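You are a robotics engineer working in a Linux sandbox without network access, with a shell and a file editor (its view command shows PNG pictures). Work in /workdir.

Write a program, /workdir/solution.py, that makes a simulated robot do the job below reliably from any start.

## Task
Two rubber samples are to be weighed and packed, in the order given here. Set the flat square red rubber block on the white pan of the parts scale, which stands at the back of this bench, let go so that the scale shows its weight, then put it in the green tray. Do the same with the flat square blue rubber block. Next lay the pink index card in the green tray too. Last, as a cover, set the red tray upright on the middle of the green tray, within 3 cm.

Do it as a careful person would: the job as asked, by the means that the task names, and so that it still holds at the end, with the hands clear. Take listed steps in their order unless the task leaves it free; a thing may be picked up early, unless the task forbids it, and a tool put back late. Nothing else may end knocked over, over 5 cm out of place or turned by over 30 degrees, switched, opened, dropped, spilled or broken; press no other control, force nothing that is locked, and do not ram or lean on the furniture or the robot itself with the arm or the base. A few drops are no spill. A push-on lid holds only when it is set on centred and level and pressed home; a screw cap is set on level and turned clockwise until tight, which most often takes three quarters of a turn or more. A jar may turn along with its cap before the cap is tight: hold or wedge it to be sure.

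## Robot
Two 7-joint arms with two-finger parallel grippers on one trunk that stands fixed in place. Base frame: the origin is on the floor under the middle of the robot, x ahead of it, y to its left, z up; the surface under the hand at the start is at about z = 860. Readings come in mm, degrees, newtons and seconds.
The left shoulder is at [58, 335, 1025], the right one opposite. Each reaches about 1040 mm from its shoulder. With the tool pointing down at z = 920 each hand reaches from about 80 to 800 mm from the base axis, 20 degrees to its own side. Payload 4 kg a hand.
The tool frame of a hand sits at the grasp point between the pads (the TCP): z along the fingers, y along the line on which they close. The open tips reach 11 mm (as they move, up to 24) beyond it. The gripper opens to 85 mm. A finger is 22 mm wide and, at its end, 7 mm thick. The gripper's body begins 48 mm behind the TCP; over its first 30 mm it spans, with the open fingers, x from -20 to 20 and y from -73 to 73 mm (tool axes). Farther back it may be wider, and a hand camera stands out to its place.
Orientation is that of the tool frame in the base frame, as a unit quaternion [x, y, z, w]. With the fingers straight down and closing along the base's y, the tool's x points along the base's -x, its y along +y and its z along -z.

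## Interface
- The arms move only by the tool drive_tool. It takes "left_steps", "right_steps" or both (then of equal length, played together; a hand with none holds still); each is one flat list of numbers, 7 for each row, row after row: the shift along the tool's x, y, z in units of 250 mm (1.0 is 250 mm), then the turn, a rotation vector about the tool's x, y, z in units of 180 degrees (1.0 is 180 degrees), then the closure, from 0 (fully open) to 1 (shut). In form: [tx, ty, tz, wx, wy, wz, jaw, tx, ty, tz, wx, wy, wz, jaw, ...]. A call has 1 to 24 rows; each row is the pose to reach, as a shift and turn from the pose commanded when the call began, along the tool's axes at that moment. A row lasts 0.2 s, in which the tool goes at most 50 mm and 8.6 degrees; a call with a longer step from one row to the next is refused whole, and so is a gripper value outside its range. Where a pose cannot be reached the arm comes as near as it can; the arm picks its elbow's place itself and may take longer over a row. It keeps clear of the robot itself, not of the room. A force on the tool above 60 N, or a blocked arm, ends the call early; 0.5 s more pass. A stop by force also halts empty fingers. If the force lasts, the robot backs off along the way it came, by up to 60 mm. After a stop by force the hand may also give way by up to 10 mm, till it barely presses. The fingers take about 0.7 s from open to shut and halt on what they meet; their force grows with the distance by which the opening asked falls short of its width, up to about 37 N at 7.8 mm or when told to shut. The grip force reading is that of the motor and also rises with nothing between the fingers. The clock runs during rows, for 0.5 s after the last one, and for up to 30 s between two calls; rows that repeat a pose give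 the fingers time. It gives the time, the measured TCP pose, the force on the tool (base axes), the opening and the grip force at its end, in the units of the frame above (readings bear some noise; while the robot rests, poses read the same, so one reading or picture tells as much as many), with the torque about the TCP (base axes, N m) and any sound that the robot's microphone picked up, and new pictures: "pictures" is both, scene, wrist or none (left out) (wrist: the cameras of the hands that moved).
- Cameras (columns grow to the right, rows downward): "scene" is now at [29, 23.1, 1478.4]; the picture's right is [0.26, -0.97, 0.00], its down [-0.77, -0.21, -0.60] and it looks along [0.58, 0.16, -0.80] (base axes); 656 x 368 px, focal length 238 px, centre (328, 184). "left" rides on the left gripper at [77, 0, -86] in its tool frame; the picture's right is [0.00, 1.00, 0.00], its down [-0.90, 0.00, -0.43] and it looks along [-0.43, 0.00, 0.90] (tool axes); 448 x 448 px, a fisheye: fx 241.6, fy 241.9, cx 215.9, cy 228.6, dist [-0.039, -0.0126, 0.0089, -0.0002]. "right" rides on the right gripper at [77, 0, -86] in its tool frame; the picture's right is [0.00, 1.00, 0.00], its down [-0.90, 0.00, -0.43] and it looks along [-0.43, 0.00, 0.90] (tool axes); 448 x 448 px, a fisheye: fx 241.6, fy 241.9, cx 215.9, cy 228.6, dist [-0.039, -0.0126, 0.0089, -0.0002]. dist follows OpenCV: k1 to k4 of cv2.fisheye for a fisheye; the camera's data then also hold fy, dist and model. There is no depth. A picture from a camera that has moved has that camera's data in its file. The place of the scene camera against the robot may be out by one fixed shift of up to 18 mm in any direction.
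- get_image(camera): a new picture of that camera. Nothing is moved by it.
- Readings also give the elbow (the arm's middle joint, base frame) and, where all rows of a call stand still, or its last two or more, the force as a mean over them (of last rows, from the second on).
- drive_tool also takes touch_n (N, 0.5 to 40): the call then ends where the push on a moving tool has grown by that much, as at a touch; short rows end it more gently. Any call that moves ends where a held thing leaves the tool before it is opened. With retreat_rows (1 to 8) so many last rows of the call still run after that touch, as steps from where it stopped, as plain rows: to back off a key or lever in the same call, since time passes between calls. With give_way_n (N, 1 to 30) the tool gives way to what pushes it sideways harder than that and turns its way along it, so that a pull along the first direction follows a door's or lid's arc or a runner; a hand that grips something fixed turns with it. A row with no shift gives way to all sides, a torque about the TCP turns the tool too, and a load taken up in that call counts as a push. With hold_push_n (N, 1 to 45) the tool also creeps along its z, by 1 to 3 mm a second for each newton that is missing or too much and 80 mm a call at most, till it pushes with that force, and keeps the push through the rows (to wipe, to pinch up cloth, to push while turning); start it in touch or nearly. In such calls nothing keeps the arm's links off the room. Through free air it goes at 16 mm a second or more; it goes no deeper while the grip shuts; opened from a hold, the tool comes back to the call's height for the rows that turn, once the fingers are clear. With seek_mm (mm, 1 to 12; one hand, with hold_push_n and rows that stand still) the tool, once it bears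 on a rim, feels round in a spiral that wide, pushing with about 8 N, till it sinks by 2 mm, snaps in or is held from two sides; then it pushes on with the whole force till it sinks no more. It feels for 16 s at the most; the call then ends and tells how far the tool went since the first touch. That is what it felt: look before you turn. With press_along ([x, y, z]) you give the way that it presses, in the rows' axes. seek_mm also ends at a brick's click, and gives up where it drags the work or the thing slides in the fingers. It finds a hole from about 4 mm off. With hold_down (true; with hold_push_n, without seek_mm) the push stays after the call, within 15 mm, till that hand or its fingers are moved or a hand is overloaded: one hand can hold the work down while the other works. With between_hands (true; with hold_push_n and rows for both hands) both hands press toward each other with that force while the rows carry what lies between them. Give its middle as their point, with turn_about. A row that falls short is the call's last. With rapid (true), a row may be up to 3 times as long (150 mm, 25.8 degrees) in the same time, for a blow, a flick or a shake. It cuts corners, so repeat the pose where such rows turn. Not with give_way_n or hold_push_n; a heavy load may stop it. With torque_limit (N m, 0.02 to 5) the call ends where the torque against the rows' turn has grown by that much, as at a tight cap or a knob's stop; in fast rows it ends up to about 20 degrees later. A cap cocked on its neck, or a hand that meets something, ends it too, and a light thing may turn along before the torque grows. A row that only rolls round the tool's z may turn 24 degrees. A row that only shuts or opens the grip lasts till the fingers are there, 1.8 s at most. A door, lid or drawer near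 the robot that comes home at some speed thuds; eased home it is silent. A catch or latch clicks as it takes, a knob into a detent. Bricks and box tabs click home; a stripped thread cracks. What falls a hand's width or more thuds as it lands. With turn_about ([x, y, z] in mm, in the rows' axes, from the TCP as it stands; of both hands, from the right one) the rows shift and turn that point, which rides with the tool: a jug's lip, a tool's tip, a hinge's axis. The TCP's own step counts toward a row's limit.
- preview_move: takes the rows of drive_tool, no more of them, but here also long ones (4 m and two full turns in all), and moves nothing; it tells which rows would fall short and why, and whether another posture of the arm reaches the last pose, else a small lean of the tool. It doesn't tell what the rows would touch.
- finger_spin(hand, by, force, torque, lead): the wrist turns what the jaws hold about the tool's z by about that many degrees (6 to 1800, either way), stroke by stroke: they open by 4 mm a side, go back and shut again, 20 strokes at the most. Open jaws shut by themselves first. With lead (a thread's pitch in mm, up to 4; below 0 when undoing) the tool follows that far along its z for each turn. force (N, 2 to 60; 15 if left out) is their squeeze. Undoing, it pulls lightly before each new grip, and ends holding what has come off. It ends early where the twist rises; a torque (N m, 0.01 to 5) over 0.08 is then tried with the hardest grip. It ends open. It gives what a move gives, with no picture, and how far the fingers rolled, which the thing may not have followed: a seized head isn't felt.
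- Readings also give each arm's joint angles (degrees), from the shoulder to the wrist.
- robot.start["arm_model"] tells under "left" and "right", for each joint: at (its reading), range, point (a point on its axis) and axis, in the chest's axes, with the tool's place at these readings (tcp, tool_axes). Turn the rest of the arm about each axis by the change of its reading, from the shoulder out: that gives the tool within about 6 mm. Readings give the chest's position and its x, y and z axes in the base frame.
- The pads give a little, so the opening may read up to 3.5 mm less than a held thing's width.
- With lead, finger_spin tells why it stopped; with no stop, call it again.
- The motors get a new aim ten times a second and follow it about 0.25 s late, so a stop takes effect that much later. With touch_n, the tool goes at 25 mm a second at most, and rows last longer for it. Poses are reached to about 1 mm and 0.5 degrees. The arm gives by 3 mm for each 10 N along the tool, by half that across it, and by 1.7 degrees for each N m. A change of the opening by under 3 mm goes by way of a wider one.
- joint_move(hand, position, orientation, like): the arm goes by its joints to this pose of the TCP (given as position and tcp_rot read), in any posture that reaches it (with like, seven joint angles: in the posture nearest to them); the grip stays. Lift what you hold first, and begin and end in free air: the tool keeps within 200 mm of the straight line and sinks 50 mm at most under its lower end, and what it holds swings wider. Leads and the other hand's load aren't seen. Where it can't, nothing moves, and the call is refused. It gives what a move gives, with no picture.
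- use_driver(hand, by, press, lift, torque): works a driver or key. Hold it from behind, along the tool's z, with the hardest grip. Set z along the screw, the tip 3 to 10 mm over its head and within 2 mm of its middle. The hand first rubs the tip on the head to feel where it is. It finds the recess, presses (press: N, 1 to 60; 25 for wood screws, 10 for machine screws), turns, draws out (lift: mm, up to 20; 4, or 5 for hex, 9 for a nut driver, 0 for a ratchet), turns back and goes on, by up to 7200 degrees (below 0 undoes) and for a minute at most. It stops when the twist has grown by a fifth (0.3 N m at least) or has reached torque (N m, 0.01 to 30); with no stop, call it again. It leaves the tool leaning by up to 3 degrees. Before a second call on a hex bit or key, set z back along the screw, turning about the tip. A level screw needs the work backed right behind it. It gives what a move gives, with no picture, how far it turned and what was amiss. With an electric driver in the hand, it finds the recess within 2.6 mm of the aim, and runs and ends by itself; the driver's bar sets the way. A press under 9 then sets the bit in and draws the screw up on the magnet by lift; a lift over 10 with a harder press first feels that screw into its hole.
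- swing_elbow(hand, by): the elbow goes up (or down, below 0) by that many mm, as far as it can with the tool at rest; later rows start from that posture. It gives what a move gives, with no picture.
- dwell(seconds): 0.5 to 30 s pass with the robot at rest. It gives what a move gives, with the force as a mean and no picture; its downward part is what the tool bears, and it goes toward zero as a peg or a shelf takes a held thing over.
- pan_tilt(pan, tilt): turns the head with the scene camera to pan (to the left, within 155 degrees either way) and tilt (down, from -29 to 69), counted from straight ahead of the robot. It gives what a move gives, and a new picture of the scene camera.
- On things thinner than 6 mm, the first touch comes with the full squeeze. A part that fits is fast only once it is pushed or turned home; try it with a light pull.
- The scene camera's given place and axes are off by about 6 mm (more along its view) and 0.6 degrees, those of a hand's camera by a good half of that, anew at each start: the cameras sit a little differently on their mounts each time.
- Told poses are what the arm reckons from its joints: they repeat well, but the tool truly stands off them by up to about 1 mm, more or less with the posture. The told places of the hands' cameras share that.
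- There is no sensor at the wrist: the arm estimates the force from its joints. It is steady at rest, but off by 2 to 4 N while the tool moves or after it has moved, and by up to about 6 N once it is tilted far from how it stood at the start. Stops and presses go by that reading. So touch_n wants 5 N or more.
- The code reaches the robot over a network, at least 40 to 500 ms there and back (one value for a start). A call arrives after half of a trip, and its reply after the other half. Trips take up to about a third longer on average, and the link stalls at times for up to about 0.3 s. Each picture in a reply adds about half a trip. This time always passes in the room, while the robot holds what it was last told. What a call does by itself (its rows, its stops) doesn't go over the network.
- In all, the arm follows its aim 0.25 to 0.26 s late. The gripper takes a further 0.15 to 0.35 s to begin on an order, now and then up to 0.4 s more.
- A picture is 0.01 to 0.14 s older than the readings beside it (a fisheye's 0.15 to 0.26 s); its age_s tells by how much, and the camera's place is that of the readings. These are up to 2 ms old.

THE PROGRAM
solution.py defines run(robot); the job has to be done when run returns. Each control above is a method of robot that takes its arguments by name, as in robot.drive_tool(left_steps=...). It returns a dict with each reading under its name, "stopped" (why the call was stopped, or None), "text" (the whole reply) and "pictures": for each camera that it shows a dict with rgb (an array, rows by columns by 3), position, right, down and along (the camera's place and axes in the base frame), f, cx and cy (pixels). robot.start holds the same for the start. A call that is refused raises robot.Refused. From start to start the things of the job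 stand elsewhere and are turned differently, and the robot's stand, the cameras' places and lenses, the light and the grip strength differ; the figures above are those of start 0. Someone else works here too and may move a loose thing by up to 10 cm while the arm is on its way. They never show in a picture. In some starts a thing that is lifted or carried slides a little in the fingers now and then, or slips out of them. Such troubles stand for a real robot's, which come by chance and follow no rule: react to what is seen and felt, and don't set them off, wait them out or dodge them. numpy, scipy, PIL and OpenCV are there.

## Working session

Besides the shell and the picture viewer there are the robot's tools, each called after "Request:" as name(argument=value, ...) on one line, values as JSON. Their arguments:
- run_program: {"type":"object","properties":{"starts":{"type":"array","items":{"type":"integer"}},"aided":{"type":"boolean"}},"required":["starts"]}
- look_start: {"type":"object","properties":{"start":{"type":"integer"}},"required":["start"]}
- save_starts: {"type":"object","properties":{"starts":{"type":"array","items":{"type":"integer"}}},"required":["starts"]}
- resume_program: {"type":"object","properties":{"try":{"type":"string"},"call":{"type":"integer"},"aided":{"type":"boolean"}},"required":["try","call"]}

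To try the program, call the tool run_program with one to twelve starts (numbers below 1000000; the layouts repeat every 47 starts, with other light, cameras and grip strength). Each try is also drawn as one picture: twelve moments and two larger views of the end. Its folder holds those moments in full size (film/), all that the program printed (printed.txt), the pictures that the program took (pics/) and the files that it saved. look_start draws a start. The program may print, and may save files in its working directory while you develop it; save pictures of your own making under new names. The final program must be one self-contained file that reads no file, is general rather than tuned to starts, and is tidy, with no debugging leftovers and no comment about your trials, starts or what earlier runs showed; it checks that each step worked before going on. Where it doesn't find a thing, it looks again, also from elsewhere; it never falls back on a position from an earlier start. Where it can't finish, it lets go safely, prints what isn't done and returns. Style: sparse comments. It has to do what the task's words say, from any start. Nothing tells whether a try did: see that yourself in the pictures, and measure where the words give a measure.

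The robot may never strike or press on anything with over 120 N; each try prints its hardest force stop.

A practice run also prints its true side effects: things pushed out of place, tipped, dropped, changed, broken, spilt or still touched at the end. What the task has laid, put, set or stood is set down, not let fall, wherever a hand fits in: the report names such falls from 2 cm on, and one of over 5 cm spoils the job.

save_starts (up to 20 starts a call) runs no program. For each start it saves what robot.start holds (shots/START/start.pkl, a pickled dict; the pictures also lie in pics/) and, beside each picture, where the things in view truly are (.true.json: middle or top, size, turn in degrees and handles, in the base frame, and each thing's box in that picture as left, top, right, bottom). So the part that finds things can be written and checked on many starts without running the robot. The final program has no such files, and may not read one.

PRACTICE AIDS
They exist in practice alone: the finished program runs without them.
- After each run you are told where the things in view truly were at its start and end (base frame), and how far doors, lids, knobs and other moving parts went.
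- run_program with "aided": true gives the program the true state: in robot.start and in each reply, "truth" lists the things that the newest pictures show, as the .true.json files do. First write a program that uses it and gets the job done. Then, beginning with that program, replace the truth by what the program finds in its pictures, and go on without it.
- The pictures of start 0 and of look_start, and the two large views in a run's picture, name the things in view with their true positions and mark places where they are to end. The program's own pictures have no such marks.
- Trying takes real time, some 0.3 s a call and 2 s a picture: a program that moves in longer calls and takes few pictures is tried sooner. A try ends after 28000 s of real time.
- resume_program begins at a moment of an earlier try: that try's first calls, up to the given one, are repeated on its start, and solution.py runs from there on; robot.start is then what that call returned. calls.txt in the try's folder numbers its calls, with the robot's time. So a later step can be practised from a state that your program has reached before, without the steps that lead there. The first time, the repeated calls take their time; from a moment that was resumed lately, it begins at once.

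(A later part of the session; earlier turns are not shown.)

View /workdir/dev/m.png

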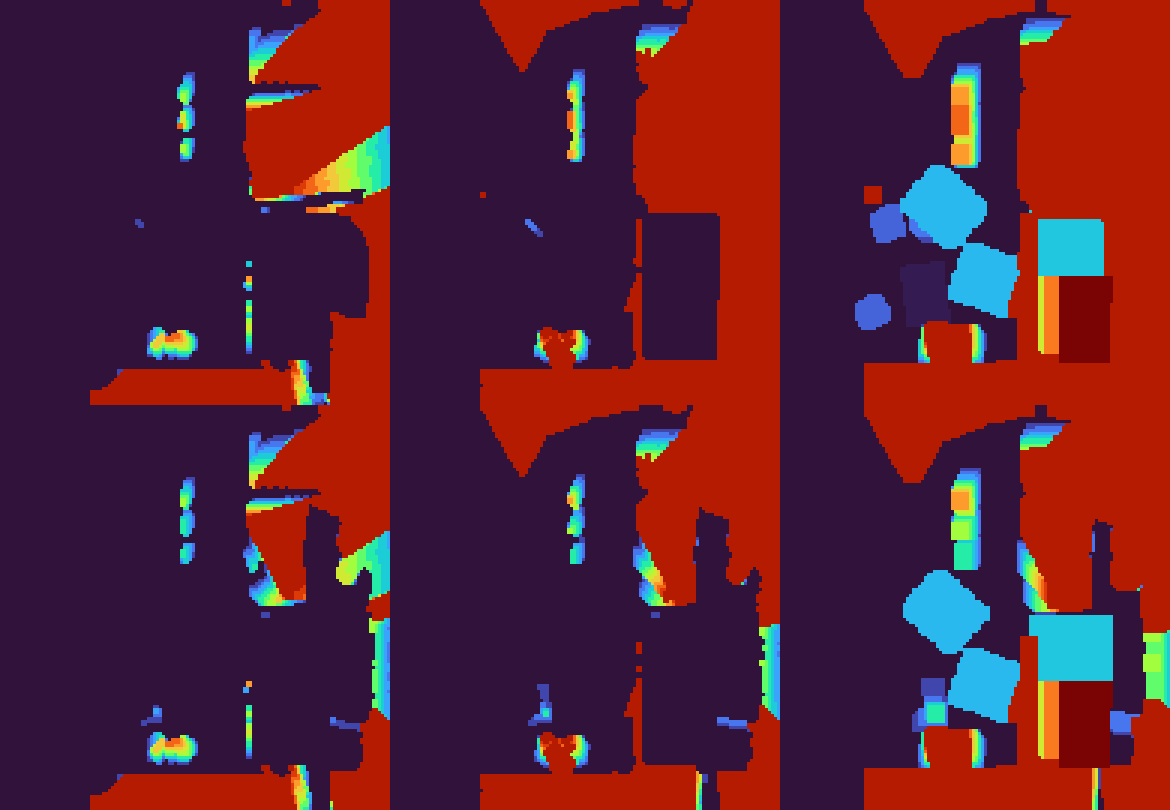

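```bash
cd /workdir && wc -l dev/p*.py dev/debug.py && cat dev/p0_head.py dev/p1_see.py
```

```text
  121 dev/p0_head.py
  405 dev/p1_see.py
   93 dev/p2_arm.py
  172 dev/p3_plan.py
  324 dev/p4_job.py
   54 dev/debug.py
 1169 total
"""Weighs two rubber blocks, packs them and an index card in the green tray, and covers it with the red tray.

Lengths are mm, angles degrees, and poses 4 x 4 matrices in the base frame. The left hand does the work.
"""
import functools
import itertools
import math

import cv2
import numpy as np
from scipy import ndimage
from scipy.spatial.transform import Rotation

BENCH = 860.0
SHOULDER = np.array([60.0, 335.0, 1025.0])
WRIST_TO_TCP = 309.5
NEAREST, FARTHEST = 275.0, 728.0
FULL_OPENING = 85.0


class Setback(Exception):
    """A step went wrong in a way that a fresh look and another attempt may cure."""


# ---------------------------------------------------------------- geometry

def pose(position=(0, 0, 0), yaw=0.0, turn=None):
    T = np.eye(4)
    T[:3, :3] = Rotation.from_rotvec((0, 0, yaw) if turn is None else turn, degrees=True).as_matrix()
    T[:3, 3] = position
    return T


def shifted(T, by):
    T = T.copy()
    T[..., :3, 3] += by
    return T


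def apply(T, points):
    return points @ np.swapaxes(T[..., :3, :3], -1, -2) + (T[:3, 3] if T.ndim == 2 else T[..., None, :3, 3])


def inverse(T):
    return np.linalg.inv(T)


def norm(v):
    return np.linalg.norm(v, axis=-1)


def yaw_of(T):
    return np.degrees(np.arctan2(T[..., 1, 0], T[..., 0, 0]))


def tilt_of(T):
    return np.degrees(np.arccos(np.clip(np.abs(T[..., 2, 2]), 0, 1)))


def wrap(angle, period=360.0):
    return (angle + period / 2) % period - period / 2


def difference(A, B):
    """Distance and angle between two poses."""
    return norm(A[:3, 3] - B[:3, 3]), math.degrees(Rotation.from_matrix(A[:3, :3].T @ B[:3, :3]).magnitude())


def leaning(lean):
    """The rotation that swings a downward axis by |lean| toward the horizontal direction of lean."""
    lean = np.asarray(lean, float)
    axis = np.stack([lean[..., 1], -lean[..., 0], np.zeros(lean.shape[:-1])], -1)
    return Rotation.from_rotvec(axis.reshape(-1, 3), degrees=True).as_matrix().reshape(lean.shape[:-1] + (3, 3))


def tool_pose(q):
    """Tool pose from (x, y, z, heading, lean x, lean y); at heading 0 the camera is on the robot's side."""
    q = np.asarray(q, float)
    c, s = np.cos(np.radians(q[..., 3])), np.sin(np.radians(q[..., 3]))
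    T = np.zeros(q.shape[:-1] + (4, 4))
    T[..., 0, 0], T[..., 0, 1], T[..., 1, 0], T[..., 1, 1], T[..., 2, 2], T[..., 3, 3] = -c, -s, -s, c, -1, 1
    T[..., :3, :3] = leaning(q[..., 4:]) @ T[..., :3, :3]
    T[..., :3, 3] = q[..., :3]
    return T


def wrist_offset(T):
    return T[..., :3, 3] - WRIST_TO_TCP * T[..., :3, 2] - SHOULDER


def azimuth(T):
    offset = wrist_offset(T)
    return np.degrees(np.arctan2(offset[..., 1], offset[..., 0]))


def tool_coordinates(T, near=None):
    """Inverse of tool_pose. The heading is the one within the last joint's travel, or the one nearest to near."""
    z = T[..., :3, 2]
    flat = np.maximum(norm(z[..., :2]), 1e-9)
    lean = z[..., :2] * (np.degrees(np.arctan2(flat, -z[..., 2])) / flat)[..., None]
    level = leaning(-lean) @ T[..., :3, :3]
    near = azimuth(T) + 180 if near is None else near
    heading = near + wrap(yaw_of(level) + 180 - near)
    return np.concatenate([T[..., :3, 3], np.asarray(heading)[..., None], lean], -1)


def within_reach(T, farthest=FARTHEST):
    """The poses, leant outward about the TCP just as far as the arm needs to reach them."""
    T = np.array(T)
    stack = T.reshape(-1, 4, 4)
    for _ in range(30):
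        offset = wrist_offset(stack)
        excess = norm(offset) - farthest
        over = (excess > 0) & (tilt_of(stack) < 64)
        if not over.any():
            break
        lean = offset[over, :2] * (np.minimum(excess[over] / 5.5 + 0.1, 5) / norm(offset[over, :2]))[:, None]
        stack[over, :3, :3] = leaning(lean) @ stack[over, :3, :3]
    return T


# ---------------------------------------------------------------- shapes

def box_corners(low, high):
    return np.array(list(itertools.product(*zip(low, high))), float)


def box_points(low, high, spacing):
    """Points spread over the surface of a box."""
    axes = [np.linspace(a, b, 1 + math.ceil((b - a) / spacing)) for a, b in zip(low, high)]
    points = np.stack(np.meshgrid(*axes), -1).reshape(-1, 3)
    return points[(np.isclose(points, low) | np.isclose(points, high)).any(1)]


def box_distance(points, low, high):
    beyond = np.maximum(np.asarray(low) - points, points - np.asarray(high))
    return norm(np.maximum(beyond, 0)) + np.minimum(beyond.max(-1), 0)


def tip_reach(opening):
    """How far the fingertips stand out beyond the TCP."""
    return math.sqrt(57.15 ** 2 - (opening / 2 - 5) ** 2) - 32.1


def finger_boxes(opening):
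    """Boxes round one finger and its linkage, in the tool's frame."""
    y, z = opening / 2, tip_reach(opening)
    return [((-11, y, z - 14), (11, y + 7.5, z)),
            ((-11, y, z - 26), (11, y + 11, z - 14)),
            ((-13, y, z - 38), (13, y + 16, z - 26)),
            ((-18, y * 0.8, z - 60), (18, y + 31, z - 38)),
            ((-20, 0, -100), (20, 62 + y / 4, z - 60))]


def hand_boxes(opening):
    finger = finger_boxes(opening)
    mirrored = [((a[0], -b[1], a[2]), (b[0], -a[1], b[2])) for a, b in finger]
    palm, camera, wrist = ((-36, -40, -150), (36, 40, -66)), ((35, -24, -130), (102, 24, -68)), \
        ((-47, -47, -300), (82, 47, -150))
    return finger + mirrored + [palm, camera, wrist]


class Thing:
    """A box-shaped part of the job. Its frame sits in the middle of its underside, x along its length."""

    def __init__(self, name, colour, size, corner=0.0, wall=0.0):
        self.name, self.colour, self.size, self.wall = name, colour, np.array(size, float), wall
        self.low, self.high = self.size * (-0.5, -0.5, 0), self.size * (0.5, 0.5, 1)
        self.middle = self.size * (0, 0, 0.5)
        self.period = 90.0 if size[0] == size[1] else 180.0
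        angles = np.radians(np.arange(4)[:, None] * 90 + (np.array([0, 45, 90]) if corner else 45)).ravel()
        signs = np.repeat([[1, 1], [-1, 1], [-1, -1], [1, -1]], len(angles) // 4, 0)
        ring = signs * (self.high[:2] - corner) + corner * np.column_stack([np.cos(angles), np.sin(angles)])
        foot = 3.5 if size[2] > 5 else 0  # the lowest part of a side is lost in its own shadow
        self.vertices = np.array([[x, y, z] for z in (foot, size[2]) for x, y in ring])
        self.points = box_points(self.low, self.high, 16)
        self.pose = None

    def distance(self, points, T=None):
        local = apply(inverse(self.pose if T is None else T), points)
        distance = box_distance(local, self.low, self.high)
        if self.wall:
            hollow = box_distance(local, self.low + self.wall, self.high + (-self.wall, -self.wall, 500))
            distance = np.maximum(distance, -hollow)
        return distance


# ---------------------------------------------------------------- seeing

HUES = {"red": (-18, 16, 0.24), "blue": (200, 240, 0.26), "green": (95, 175, 0.14), "yellow": (44, 78, 0.12)}
CHANNEL_MIXES = {"red": (1, -0.5, -0.5), "blue": (-0.7, -0.3, 1), "green": (-0.6, 1, -0.4), "pink": (0.9, -1, 0.7)}

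def small_motion(x):
    return pose(x[:3], turn=x[3:])


class View:
    """A picture and its camera. Colours are scaled so that the bench is (1, 1, 1)."""

    def __init__(self, picture, correction, tool=None, opening=FULL_OPENING):
        self.picture, self.correction = picture, correction
        self.told = np.eye(4)
        self.told[:3] = np.column_stack([picture[k] for k in ("right", "down", "along", "position")])
        self.told[:3, :3] = Rotation.from_matrix(self.told[:3, :3]).as_matrix()
        self.focal = np.array([picture["f"], picture.get("fy", picture["f"])])
        self.centre = np.array([picture["cx"], picture["cy"]])
        self.distortion = picture.get("dist")
        self.raw = np.asarray(picture["rgb"], np.float32)
        self.shape = self.raw.shape[:2]
        self.blocked = self.blind_parts(tool, opening)
        self.image = self.raw / self.bench_colour()
        self.hsv = cv2.cvtColor(cv2.GaussianBlur(self.image, (0, 0), 0.8), cv2.COLOR_RGB2HSV)
        self.masks = {}

    @property
    def camera(self):
        return self.told @ small_motion(self.correction)

    def project(self, points, camera=None):
        camera = self.camera if camera is None else camera
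        local = (points - camera[:3, 3]) @ camera[:3, :3]
        off_axis = np.maximum(norm(local[..., :2]), 1e-9)
        angle = np.minimum(np.arctan2(off_axis, local[..., 2]), 1.45)
        radius = np.tan(angle) if self.distortion is None else self.distort(angle)
        return local[..., :2] * (radius / off_axis)[..., None] * self.focal + self.centre

    def distort(self, angle):
        return angle * (1 + sum(k * angle ** (2 * i + 2) for i, k in enumerate(self.distortion)))

    def on_plane(self, pixels, height):
        """Where the rays through the pixels meet a level plane."""
        offset = (np.asarray(pixels, float) - self.centre) / self.focal
        radius = np.maximum(norm(offset), 1e-9)
        angles = np.linspace(0, 1.45, 300)
        angle = np.arctan(radius) if self.distortion is None else np.interp(radius, self.distort(angles), angles)
        rays = np.concatenate([offset * (np.sin(angle) / radius)[..., None], np.cos(angle)[..., None]], -1)
        camera = self.camera
        rays = rays @ camera[:3, :3].T
        return camera[:3, 3] + rays * ((height - camera[2, 3]) / np.minimum(rays[..., 2], -0.02))[..., None]

    def sample(self, layer, pixels, outside=0, smooth=False):
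        return ndimage.map_coordinates(layer, [pixels[..., 1], pixels[..., 0]], order=int(smooth), cval=outside)

    def pixels_per_mm(self, point):
        return self.focal[0] / norm(point - self.camera[:3, 3])

    def silhouette(self, points):
        mask = np.zeros(self.shape, np.uint8)
        cv2.fillConvexPoly(mask, cv2.convexHull(self.project(points).round().astype(np.int32)), 1)
        return mask > 0

    def blind_parts(self, tool, opening):
        blocked = np.zeros(self.shape, bool)
        if self.distortion is not None:
            blocked |= ndimage.binary_opening(self.raw.max(2) < 14, iterations=3)
        if tool is not None:
            hand = np.zeros(self.shape, bool)
            for low, high in hand_boxes(opening)[:-2]:
                cuts = np.linspace(low[1], high[1], 5)
                for a, b in zip(cuts, cuts[1:]):
                    hand |= self.silhouette(apply(tool, box_corners((low[0], a, low[2]), (high[0], b, high[2]))))
            dark = self.raw.max(2) < 75
            blocked |= ndimage.binary_erosion(hand, iterations=8, border_value=1)
            blocked |= ndimage.binary_dilation(hand, iterations=10) & ndimage.binary_closing(dark, iterations=3)
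        return ndimage.binary_dilation(blocked, iterations=3)

    def hide(self, thing, T):
        """Marks what a held thing covers as blind."""
        covered = np.zeros(self.shape, np.uint8)
        cv2.fillPoly(covered, [outline(self, thing, T)[1].round().astype(np.int32)], 1)
        self.blocked |= ndimage.binary_dilation(covered, iterations=4)
        self.masks = {}

    def bench_colour(self):
        pixels = np.stack(np.meshgrid(np.arange(0, self.shape[1], 3), np.arange(0, self.shape[0], 3)), -1)
        spots, colours = self.on_plane(pixels, BENCH), self.raw[::3, ::3]
        grey = (np.ptp(colours, axis=-1) < 0.22 * colours.max(-1)) & (colours.max(-1) > 70) & ~self.blocked[::3, ::3]
        near = grey & (np.abs(spots[..., 0] - 650) < 450) & (np.abs(spots[..., 1] - 70) < 230)
        colours = colours[near if near.sum() > 300 else grey]
        if len(colours) < 50:
            return np.full(3, 200, np.float32)
        brightness = colours.sum(1)
        colours = colours[brightness > 0.72 * np.percentile(brightness, 75)]
        greenish = colours[:, 1] / colours.sum(1)
        return np.median(colours[greenish >= np.percentile(greenish, 35)], 0).astype(np.float32)

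    def mask(self, colour):
        if colour not in self.masks:
            hue, saturation, value = np.moveaxis(self.hsv, 2, 0)
            if colour == "pink":
                red, green, blue = np.moveaxis(cv2.GaussianBlur(self.image, (0, 0), 1.0), 2, 0)
                magenta = (np.minimum(red, blue) - green > 0.022) & (value > 0.85)
                glaring = (np.maximum(red, blue) - green > 0.04) & (green > 1.0) & (self.raw.max(2) > 245) \
                    & (blue - green > -0.03)
                mask = (magenta | glaring) & (saturation < 0.34)
            else:
                lowest, highest, least = HUES[colour]
                mask = ((hue - lowest) % 360 < highest - lowest) & (saturation > least) & (saturation * value > 0.04)
            self.masks[colour] = (mask & ~self.blocked).astype(np.uint8)
        return self.masks[colour]

    def blobs(self, colour, least_pixels=8):
        mask = self.mask(colour)
        if colour == "pink":
            mask = cv2.morphologyEx(mask, cv2.MORPH_OPEN, np.ones((3, 3), np.uint8))
        mask = cv2.morphologyEx(mask, cv2.MORPH_CLOSE, np.ones((3, 3), np.uint8))
        contours, _ = cv2.findContours(mask, cv2.RETR_EXTERNAL, cv2.CHAIN_APPROX_NONE)
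        return [c[:, 0].astype(float) for c in contours if cv2.contourArea(c) >= least_pixels]


def outline(view, thing, T):
    """Points on the thing's silhouette (in its own frame), their pixels, and outward normals in the picture."""
    origin, corners = view.camera[:3, 3], apply(T, thing.vertices)
    ahead = ((corners - origin) / norm(corners - origin)[:, None]).mean(0)
    across = np.linalg.svd(ahead[None])[2][1:]
    flat = (corners - origin) @ across.T / np.maximum((corners - origin) @ ahead, 1)[:, None]
    first = cv2.convexHull((flat * 1000).astype(np.float32), returnPoints=False)[:, 0]
    second = np.roll(first, -1)
    lengths = norm(view.project(corners[first]) - view.project(corners[second]))
    ends = np.concatenate([[0], np.cumsum(lengths + 1e-6)])
    count = int(np.clip(ends[-1] / 2, 24, 160))
    along = (np.arange(count) + 0.5) / count * ends[-1]
    edge = np.searchsorted(ends, along) - 1
    direction = thing.vertices[second[edge]] - thing.vertices[first[edge]]
    points = thing.vertices[first[edge]] + direction * ((along - ends[edge]) / np.diff(ends)[edge])[:, None]
    pixels = view.project(apply(T, points))
    tangents = view.project(apply(T, points + 0.01 * direction)) - pixels
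    normals = tangents[:, ::-1] * (1, -1) / np.maximum(norm(tangents), 1e-9)[:, None]
    normals *= np.sign(((pixels - pixels.mean(0)) * normals).sum())
    return points, pixels, normals


class Edges:
    """Where the border of the thing's colour really runs, near its silhouette at the pose T."""

    def __init__(self, view, thing, T, span):
        points, pixels, normals = outline(view, thing, T)
        scale = view.pixels_per_mm(T[:3, 3])
        reach = max(2.5, span * scale)
        steps = np.arange(-round(2 * reach) - 6, round(2 * reach) + 7) / 2
        lines = pixels[:, None] + steps[:, None] * normals[:, None]
        inside = view.sample(view.mask(thing.colour), lines) > 0
        blocked = view.sample(view.blocked.astype(np.uint8), lines, outside=1) > 0
        profile = view.sample(view.image @ np.float32(CHANNEL_MIXES[thing.colour]), lines, smooth=True)
        fall = -ndimage.gaussian_filter1d(profile, 1.5, axis=1, order=1)
        border = (inside[:, :-12] | inside[:, 2:-10]) & ~inside[:, 12:] & ~blocked[:, 12:] & ~blocked[:, :-12]
        score = border * fall[:, 6:-6] * np.exp(-0.5 * (steps[6:-6] / reach) ** 2)
        row, at = np.arange(len(points)), score.argmax(1) + 6
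        before, peak, after = fall[row, at - 1], fall[row, at], fall[row, at + 1]
        offset = steps[at] + np.clip((after - before) / np.maximum(4 * (2 * peak - before - after), 1e-6), -0.5, 0.5)
        found = score.max(1) > 0.004
        middle = len(steps) // 2
        self.view, self.total = view, len(points)
        self.visible = (~blocked[:, middle - 6:middle + 7].any(1) | found).sum()
        self.tolerance = 0.9 + 0.7 * scale
        self.points, self.normals = points[found], normals[found]
        self.pixels = (pixels + offset[:, None] * normals)[found]
        self.weights = np.where(self.points[:, 2] > thing.size[2] - 2.5, 1, 0.45)

    def errors(self, T, camera=None):
        offsets = self.view.project(apply(T, self.points), camera) - self.pixels
        return (offsets * self.normals).sum(1) * self.weights


def solve(errors, x, sigma, width, rounds=4):
    """Robust least squares with a zero-mean prior of spread sigma. Returns the solution and its spread."""
    x, free = np.array(x, float), np.flatnonzero(sigma)
    prior, steps = np.diag(1 / np.asarray(sigma, float)[free] ** 2), 0.01 * np.eye(len(x))[free]
    for _ in range(rounds):
        e = errors(x)
        J = np.column_stack([(errors(x + step) - e) / 0.01 for step in steps])
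        weighted = J.T / (1 + (e / width) ** 2) / width ** 2
        covariance = np.linalg.inv(weighted @ J + prior)
        x[free] -= covariance @ (weighted @ e + prior @ x[free])
    spread = np.zeros(len(x))
    spread[free] = np.sqrt(np.diag(covariance))
    return x, spread


FLAT = (60, 60, 0, 0, 0, 40)
FREE = (60, 60, 25, 20, 20, 40)


class Sighting:
    """The thing's model fitted to the views, from a guess; sigma is the freedom along and about the given axes."""

    def __init__(self, views, thing, guess, sigma=FLAT, spans=(25, 12, 5, 3), axes=np.eye(3)):
        pivot = np.eye(4)
        pivot[:3, :3], pivot[:3, 3] = axes, apply(guess, thing.middle)
        local = inverse(pivot) @ guess

        def placed(x):
            return pivot @ small_motion(x) @ local

        x = np.zeros(6)
        for span in spans:
            self.edges = [Edges(view, thing, placed(x), span) for view in views]
            width = max(0.8, span * views[-1].pixels_per_mm(pivot[:3, 3]) / 4)
            x, self.spread = solve(lambda x: np.concatenate([e.errors(placed(x)) for e in self.edges]), x, sigma, width)
        self.pose = placed(x)
        agreeing = sum((np.abs(e.errors(self.pose)) < e.tolerance).sum() for e in self.edges)
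        visible = sum(e.visible for e in self.edges)
        self.support = agreeing / max(visible, 1)
        self.coverage = agreeing / sum(e.total for e in self.edges)
        self.score = self.support * self.coverage
        self.uncertainty = max(self.spread[:3].max(), math.radians(self.spread[3:].max()) * thing.size[0] / 2)

    def good(self, uncertainty=2.5, coverage=0.5):
        return self.support > 0.72 and self.coverage > coverage and self.uncertainty < uncertainty


def in_work_area(point):
    return 120 < point[0] < 1120 and -480 < point[1] < 420


def sightings(view, thing, height=BENCH):
    """Fits of the thing, lying flat at that height, to each blob of its colour; the best comes first."""
    found = []
    for contour in view.blobs(thing.colour):
        spots = view.on_plane(contour, height + thing.size[2] * 0.6)
        (x, y), sides, yaw = cv2.minAreaRect(spots[:, :2].astype(np.float32))
        if not in_work_area((x, y)) or not 0.25 < np.prod(sides) / np.prod(thing.size[:2]) < 3.5:
            continue
        fits = [Sighting([view], thing, pose((x, y, height), yaw + turn))
                for turn in np.arange(0, thing.period, 45)]
        found.append(max(fits, key=lambda s: s.score))
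    return sorted(found, key=lambda s: -s.score)


def calibrate(correction, seen):
    """The correction of a camera's mount that makes its (view, thing, pose) sightings agree best."""
    things = list(dict.fromkeys(thing for _, thing, _ in seen))
    centres = {t: np.median([T[:3, 3] for _, thing, T in seen if thing is t], 0) for t in things}
    seen = [(view, thing, T) for view, thing, T in seen if norm(T[:3, 3] - centres[thing]) < 16]
    if len(seen) < 4:
        return correction
    base = {thing: T for _, thing, T in seen}
    edges = [(thing, Edges(view, thing, T @ pose(yaw=turns * thing.period), 3)) for view, thing, T in seen
             for turns in [round(float(yaw_of(base[thing]) - yaw_of(T)) / thing.period)]]

    def errors(x):
        mount = small_motion(x[:6])
        poses = {thing: shifted(T @ pose(yaw=turn), (dx, dy, 0))
                 for (thing, T), (dx, dy, turn) in zip(base.items(), x[6:].reshape(-1, 3))}
        return np.concatenate([e.errors(poses[thing], e.view.told @ mount) for thing, e in edges])

    x = np.concatenate([correction, np.zeros(3 * len(base))])
    for width in 6, 2, 0.8:
        x, _ = solve(errors, x, [2, 2, 2, 0.25, 0.25, 0.25] + [50, 50, 30] * len(base), width)
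    return x[:6]


PAN_TOP, PAN_HALF = BENCH + 38, 83.0
BUTTON_HEIGHT, BUTTON_PITCH, TARE_TO_PAN = BENCH + 60, 53.0, (180.0, -68.0)
SCALE_BOXES = [((-90, -90, -38), (90, 90, 0)), ((-275, 50, -38), (-85, 90, 42)),
               ((-275, 10, -38), (-85, 50, 68)), ((-275, -90, -38), (-85, 10, 112))]


def find_pan(view):
    """Pose of the scale's pan from the row of controls beside it: blue button, yellow button, red switch."""
    def spots(colour, height, widest):
        for contour in view.blobs(colour, 3):
            outline_on_panel = view.on_plane(contour, height)[:, :2].astype(np.float32)
            centre, radius = cv2.minEnclosingCircle(outline_on_panel)
            if 4 < radius < widest and in_work_area(centre):
                moments = cv2.moments(outline_on_panel)
                yield np.array([moments["m10"], moments["m01"]]) / moments["m00"]

    switches = list(spots("red", BUTTON_HEIGHT + 6, 24))
    for hold, tare in itertools.product(spots("blue", BUTTON_HEIGHT, 16), spots("yellow", BUTTON_HEIGHT, 16)):
        row = tare - hold
        if abs(norm(row) - BUTTON_PITCH) < 7 and any(norm(tare + row - s) < 18 for s in switches):
            return pose((*tare, PAN_TOP), math.degrees(math.atan2(row[1], row[0]))) @ pose((*TARE_TO_PAN, 0))
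    return None


class Clutter:
    """Heights of whatever stands on the bench: space is free where views saw bare bench behind it."""

    CELL = 8.0
    CORNER = np.array([80.0, -520.0])

    def __init__(self):
        xs, self.ys = (np.arange(n) * self.CELL + start for n, start in zip((135, 130), self.CORNER))
        self.voxels = np.stack(np.meshgrid(xs, self.ys, BENCH + np.arange(5, 130, 10.0), indexing="ij"), -1)
        self.votes = np.zeros(self.voxels.shape[:3], int)
        self.brightness = np.zeros((2, len(self.ys)))

    @staticmethod
    def bare_pixels(view):
        slope = np.hypot(*np.gradient(np.log(cv2.GaussianBlur(view.image.mean(2), (0, 0), 1.1) + 0.05)))
        hue, saturation, value = np.moveaxis(view.hsv, 2, 0)
        stain = (hue > 44) & (hue < 70) & (value > 0.9)
        plain = (slope < 0.022) & ((saturation < 0.16) & (value > 0.62) & (value < 1.17) | stain) & ~view.blocked
        labels, count = ndimage.label(ndimage.binary_erosion(plain, iterations=3))
        rows, columns = np.nonzero(labels)
        distances = norm(view.on_plane(np.column_stack([columns, rows]), BENCH) - view.camera[:3, 3])
        areas = np.bincount(labels[rows, columns], (distances / view.focal[0]) ** 2, count + 1)
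        return ndimage.binary_dilation((areas > 7000)[labels], iterations=4) & plain

    def add(self, view):
        pixels = view.project(self.voxels)
        self.votes += view.sample(self.bare_pixels(view).astype(np.uint8), pixels)
        strip = pixels[25:, :, 0]
        seen = view.sample((~view.blocked & (view.hsv[..., 1] < 0.16)).astype(np.uint8), strip)
        self.brightness += [(view.sample(view.hsv[..., 2], strip) * seen).sum(0), seen.sum(0)]

    @property
    def left_edge(self):
        """The y at which the light bench gives way to the darker floor."""
        profile = self.brightness[0] / np.maximum(self.brightness[1], 1)
        drop = (profile[:-3] - profile[3:]) * (self.brightness[1, 3:] > 10) * (self.ys[:-3] > 100)
        return self.ys[drop.argmax()] + 1.5 * self.CELL

    def heights(self, votes, explained):
        """The height map, without the columns that are explained by things with models of their own."""
        solid = np.cumprod(self.votes < votes, 2).sum(2) * 10.0
        solid[explained(self.voxels[:, :, 0])] = 0
        solid[:, self.ys > self.left_edge - 30] = 0
        return BENCH + ndimage.grey_opening(solid, size=(2, 2))

    def cells(self, points):
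        cells = np.round((points[..., :2] - self.CORNER) / self.CELL).astype(int)
        return tuple(np.moveaxis(np.clip(cells, 0, np.array(self.votes.shape[:2]) - 1), -1, 0))
```

```bash
cd /workdir && cat dev/p2_arm.py dev/p3_plan.py
```

```text
# ---------------------------------------------------------------- motion

def measured_pose(reply, side):
    T = np.eye(4)
    T[:3, :3] = Rotation.from_quat(reply[side + "_tcp_rot"]).as_matrix()
    T[:3, 3] = reply[side + "_position"]
    return T


def rows_for(origin, poses, closure):
    steps = inverse(origin) @ np.asarray(poses)
    turns = Rotation.from_matrix(steps[:, :3, :3]).as_rotvec(degrees=True)
    return np.column_stack([steps[:, :3, 3] / 250, turns / 180, np.full(len(steps), closure)]).ravel().tolist()


def interpolate(a, b, step, turn=6.0):
    """Poses from tool coordinates a (left out) to b, in steps of at most step mm and turn degrees."""
    count = max(1, math.ceil(max(norm(b[:3] - a[:3]) / step, norm(b[3:] - a[3:]) / turn)))
    while True:
        poses = within_reach(tool_pose(np.linspace(a, b, count + 1)), FARTHEST + 3)
        if max(difference(A, B)[1] for A, B in zip(poses, poses[1:])) < 8:
            return poses[1:]
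        count += 1 + count // 3


class Arm:
    def __init__(self, robot):
        self.robot = robot
        self.reply = robot.start
        self.closure = float(np.clip(1 - self.opening / FULL_OPENING, 0, 1))
        self.heading = azimuth(self.pose) + 180 - self.reply["left_joint angles"][6]

    @property
    def pose(self):
        return measured_pose(self.reply, "left")

    @property
    def coordinates(self):
        return tool_coordinates(self.pose, self.heading)

    @property
    def opening(self):
        return self.reply["left_opening"]

    def drive(self, rows, **options):
        self.reply = self.robot.drive_tool(left_steps=rows, **options)
        return self.reply["stopped"]

    def path(self, waypoints, step, turn=6.0):
        """Poses from here through the waypoints, which are poses or tool coordinates."""
        stops = [self.coordinates] + [tool_coordinates(w) if w.ndim == 2 else w for w in waypoints]
        return np.concatenate([interpolate(a, b, step, turn) for a, b in zip(stops, stops[1:])])

    def move(self, *waypoints, step=40.0, turn=6.0, **options):
        """Goes through the waypoints; returns why the arm stopped on the way, or None."""
        poses = self.path(waypoints, step, turn)
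        poses = np.concatenate([poses, poses[-1:], poses[-1:]])
        for part in np.array_split(poses, math.ceil(len(poses) / 20)):
            stopped = self.drive(rows_for(self.pose, part, self.closure), **options)
            self.heading = tool_coordinates(self.pose, self.heading)[3]
            if stopped:
                return stopped
            distance, angle = difference(self.pose, part[-1])
            if distance > 8 or angle > 4:
                return "out of reach"
        return None

    def can_follow(self, *waypoints):
        poses = self.path(waypoints, 60.0, 12.0)
        poses = poses[np.unique(np.linspace(0, len(poses) - 1, 24).round().astype(int))]
        reply = self.robot.preview_move(left_steps=rows_for(self.pose, poses, self.closure))
        return "fall short" not in reply["text"]

    def set_opening(self, width):
        self.closure = float(np.clip(1 - width / FULL_OPENING, 0, 1))
        for _ in range(3):
            if not self.drive([0, 0, 0, 0, 0, 0, self.closure] * 3):
                break

    def picture(self):
        """The hand camera's picture, taken once the arm has settled."""
        self.drive([0, 0, 0, 0, 0, 0, self.closure], pictures="wrist")
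        pictures = self.reply.get("pictures") or {}
        return pictures["left"] if "left" in pictures else self.robot.get_image(camera="left")["pictures"]["left"]

    def park_right_hand(self):
        start = tool_coordinates(measured_pose(self.reply, "right"), near=0.0)
        raised = np.array([start[0], start[1], max(start[2], 1150.0), start[3], 0, 0])
        for a, b in (start, raised), (raised, np.array([300.0, -580.0, 1200.0, -90.0, 0, 0])):
            poses = tool_pose(np.linspace(a, b, 2 + int(max(norm(b[:3] - a[:3]) / 30, norm(b[3:] - a[3:]) / 6))))
            self.reply = self.robot.drive_tool(right_steps=rows_for(poses[0], poses[1:25], 0.0))


# ---------------------------------------------------------------- planning

UPPER_ARM, FOREARM = 421.0, 314.5
WALL = 3.0


@functools.lru_cache(maxsize=None)
def hand_points(opening):
    """Points on the hand, less the very ends of the fingers, which work right above a surface."""
    points = np.concatenate([box_points(low, high, 12 if high[2] > -30 else 26) for low, high in hand_boxes(opening)])
    points[:, 2] = np.minimum(points[:, 2], tip_reach(opening) - 5)
    return points[points[:, 2] > -230]


def posture_cost(T):
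    """How awkward the poses are for the arm; infinite where it cannot take them."""
    offset = wrist_offset(T)
    distance = norm(offset)
    span = np.clip(distance, NEAREST, UPPER_ARM + FOREARM)
    slope = np.arctan2(offset[..., 2], norm(offset[..., :2])) - np.arccos(
        np.clip((span ** 2 + FOREARM ** 2 - UPPER_ARM ** 2) / (2 * span * FOREARM), -1, 1))
    outward = offset[..., :2] / norm(offset[..., :2])[..., None]
    bend = np.degrees(np.arccos(np.clip(
        (T[..., :2, 2] * outward).sum(-1) * np.cos(slope) + T[..., 2, 2] * np.sin(slope), -1, 1)))
    roll = np.abs(tool_coordinates(T)[..., 3] - azimuth(T) - 180)
    cost = (roll / 90) ** 2 + (np.maximum(roll - 115, 0) / 12) ** 2 + (tilt_of(T) / 30) ** 2 \
        + (np.maximum(distance - 705, 0) / 20) ** 2 + (np.maximum(320 - distance, 0) / 25) ** 2 \
        + (np.maximum(22 - bend, 0) / 6) ** 2
    return np.where((distance < NEAREST) | (distance > FARTHEST + 0.5) | (bend > 113) | (roll > 150), np.inf, cost)


class Grasp:
    """A tool pose in a thing's frame, the width gripped there, the opening to come with, and a cost."""

    def __init__(self, spot, heading, tilt, width, opening, cost, skew=0.0):
        def tool(heading):
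            lean = tilt * np.array([-math.cos(math.radians(heading)), -math.sin(math.radians(heading))])
            T = tool_pose([*spot, heading, *lean])
            sine = math.sin(math.radians(tilt))
            forward = lean / max(abs(tilt), 1) * abs(sine) * 9
            return shifted(T, np.array([*forward, 11 * abs(sine)]) - tip_reach(width) * T[:3, 2])

        self.before, self.after = tool(heading + skew), tool(heading)
        self.width, self.opening, self.cost = width, opening, cost


@functools.lru_cache(maxsize=None)
def grasps_for(thing):
    length, width, height = thing.size
    if thing.wall:
        return [Grasp(apply(pose(yaw=side), np.array([along, half - thing.wall / 2, height - 21])), side + flip, tilt,
                      thing.wall, opening, (half > width / 2) + (along / 12) ** 2 + (tilt / 20) ** 2 + (opening < 30))
                for side, half in zip((0, 90, 180, 270), (width / 2, length / 2) * 2) for flip in (0, 180)
                for tilt in (-12, 0, 12, 24, 34) for along in (-25, 0, 25) for opening in (30, 18)]
    if height < 5:
        return [Grasp((along, 0, 0), heading, tilt, width, FULL_OPENING, (along / 14) ** 2 + (tilt / 5) ** 2)
                for heading in (0, 180) for tilt in (-10, 0, 10, 18) for along in (-40, -25, -12, 0, 12, 25, 40)]
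    return [Grasp((0, 0, 3.5), heading, tilt, width, opening, abs(skew) * 1.5 + 2 * (opening < 60), skew)
            for heading in (0, 90, 180, 270) for tilt in (-20, -10, 0, 10, 17, 24, 30, 36, 42, 47, 52, 57, 61)
            for skew, opening in [(0, 66), (0, 54)] + [(s, 70) for s in (-24, -18, -12, -6, 6, 12, 18, 24)]]


class World:
    """What is known about the bench, and the choice of grasps and routes that follows from it."""

    def __init__(self, things):
        self.things = things
        self.pan = None
        self.clutter = Clutter()

    def lying(self):
        return [thing for thing in self.things if thing.pose is not None]

    def distances(self, points, things):
        result = [thing.distance(points) for thing in things]
        if self.pan is not None:
            local = apply(inverse(self.pan), points)
            result.append(np.min([box_distance(local, *box) for box in SCALE_BOXES], 0))
        return result

    def height_map(self, votes, margin, modelled):
        def explained(points):
            return np.min(self.distances(points, self.lying()) + [np.full(points.shape[:-1], 99)], 0) < 12

        heights = self.clutter.heights(votes, explained)
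        if modelled:
            solids = [apply(thing.pose, thing.points) for thing in self.lying()]
            if self.pan is not None:
                solids += [apply(self.pan, box_points(*box, 12)) for box in SCALE_BOXES]
            for points in solids:
                np.maximum.at(heights, self.clutter.cells(points), points[:, 2])
        return ndimage.maximum_filter(heights, 1 + 2 * margin)

    def crowding(self, points, heights, without=None):
        """A cost for each set of points that grows as they near anything, and steeply once they are in it."""
        things = [thing for thing in self.lying() if thing is not without]
        gaps = [d.min(-1) for d in self.distances(points, things)] + [points[..., 2].min(-1) - BENCH + 3]
        cost = sum((np.maximum(7 - gap, 0) / 3) ** 2 + 25 * np.maximum(1 - gap, 0) for gap in gaps)
        ground = heights[self.clutter.cells(points)]
        buried = (ground + 4 - points[..., 2]) * (ground > BENCH + 15)
        return cost + np.clip(buried.max(-1), 0, 30) / 4 + np.minimum((buried > 0).sum(-1), 60) / 5

    def placements(self, thing, grip, targets, release, heights):
        """Tool poses that bring a thing, held at grip, to the targets, with their costs; the best comes first."""
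        poses, costs = np.array([T for T, _ in targets]), np.array([cost for _, cost in targets])
        exact = poses @ inverse(grip)
        lean = np.maximum(norm(wrist_offset(exact)) - FARTHEST, 0) / 5
        costs = costs + (lean / (1.5 if thing.wall else 3)) ** 2
        rough = costs + np.minimum(posture_cost(exact), np.where(lean > 0, 8, np.inf))
        chosen = np.argsort(rough)[:16]
        tools = within_reach(exact[chosen])
        for _ in range(2):
            astray = apply(poses[chosen], thing.middle[None]) - apply(tools @ grip, thing.middle[None])
            astray[:, 0, 2] = poses[chosen, 2, 3] - apply(tools @ grip, thing.points)[..., 2].min(-1)
            tools = within_reach(shifted(tools, astray[:, 0]))
        costs = costs[chosen] + posture_cost(tools) + self.crowding(apply(tools, hand_points(release)), heights, thing)
        return [(tools[i], costs[i]) for i in np.argsort(costs) if np.isfinite(costs[i])]

    def ranked_grasps(self, thing, targets):
        """Grasps that suit both the thing's place and its targets; the best comes first."""
        grasps = grasps_for(thing)
        tools = thing.pose @ np.array([grasp.before for grasp in grasps])
        costs = posture_cost(tools) + [grasp.cost for grasp in grasps]
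        heights = self.height_map(1, 0, modelled=False)
        chosen = [i for i in np.argsort(costs)[:150] if np.isfinite(costs[i])]
        for i in chosen:
            costs[i] += self.crowding(apply(tools[i], hand_points(grasps[i].opening)), heights)
        ranked = []
        for i in sorted(chosen, key=costs.__getitem__)[:40]:
            grasp = grasps[i]
            options = self.placements(thing, inverse(grasp.after), targets, release_opening(grasp.width), heights)
            if options:
                ranked.append((costs[i] + options[0][1], grasp))
        return [grasp for _, grasp in sorted(ranked, key=lambda pair: pair[0])]

    def route(self, start, goal, body, load=None):
        """Waypoints that lift the body's points over everything between two sets of tool coordinates.

        With a load, the way bends so that the load stays low, over the bench, and not above other things.
        """
        heights = self.height_map(2, 2, modelled=True)
        edge = self.clutter.left_edge
        sideways = np.array([start[1] - goal[1], goal[0] - start[0], 0, 0, 0, 0])
        bends, best = [(0.5, 0)], None
        if load is not None and norm(sideways) > 120:
            bends += itertools.product((0.3, 0.5, 0.7), (-200, -130, -60, 60, 130, 200))
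        for share, detour in bends:
            via = start + share * (goal - start) + detour * sideways / max(norm(sideways), 1)
            track = np.concatenate([np.linspace(start, via, 16), np.linspace(via, goal, 16)])
            track[:, 2] = min(start[2], goal[2])
            for _ in range(2):
                poses = within_reach(tool_pose(track))
                points = apply(poses, body)
                track[:, 2] += max(0, (heights[self.clutter.cells(points)] + 16 - points[..., 2]).max())
            steps = norm(np.diff(track[:, :2], axis=0, prepend=track[:1, :2]))
            cost = steps.sum() + 4 * track[0, 2] + 1000 * (norm(wrist_offset(poses)).min() < NEAREST - 10)
            if load is not None:
                below = apply(poses, load)
                hazard = np.minimum(heights[self.clutter.cells(below)] - BENCH, 80) / 30 + 4 * (below[..., 1] > edge - 30)
                cost += (steps * hazard.mean(-1)).sum() + 20 * np.maximum(tilt_of(poses) - tilt_of(tool_pose(track)), 0).max()
            if best is None or cost < best[0]:
                best = cost, via, track[0, 2]
        _, via, height = best
        corners = np.array([start, via, goal])
        corners[:, 2] = np.maximum(corners[:, 2], height)
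        return corners


def release_opening(width):
    return int(min(FULL_OPENING - 2, width + 9 if width > 10 else 26))
```

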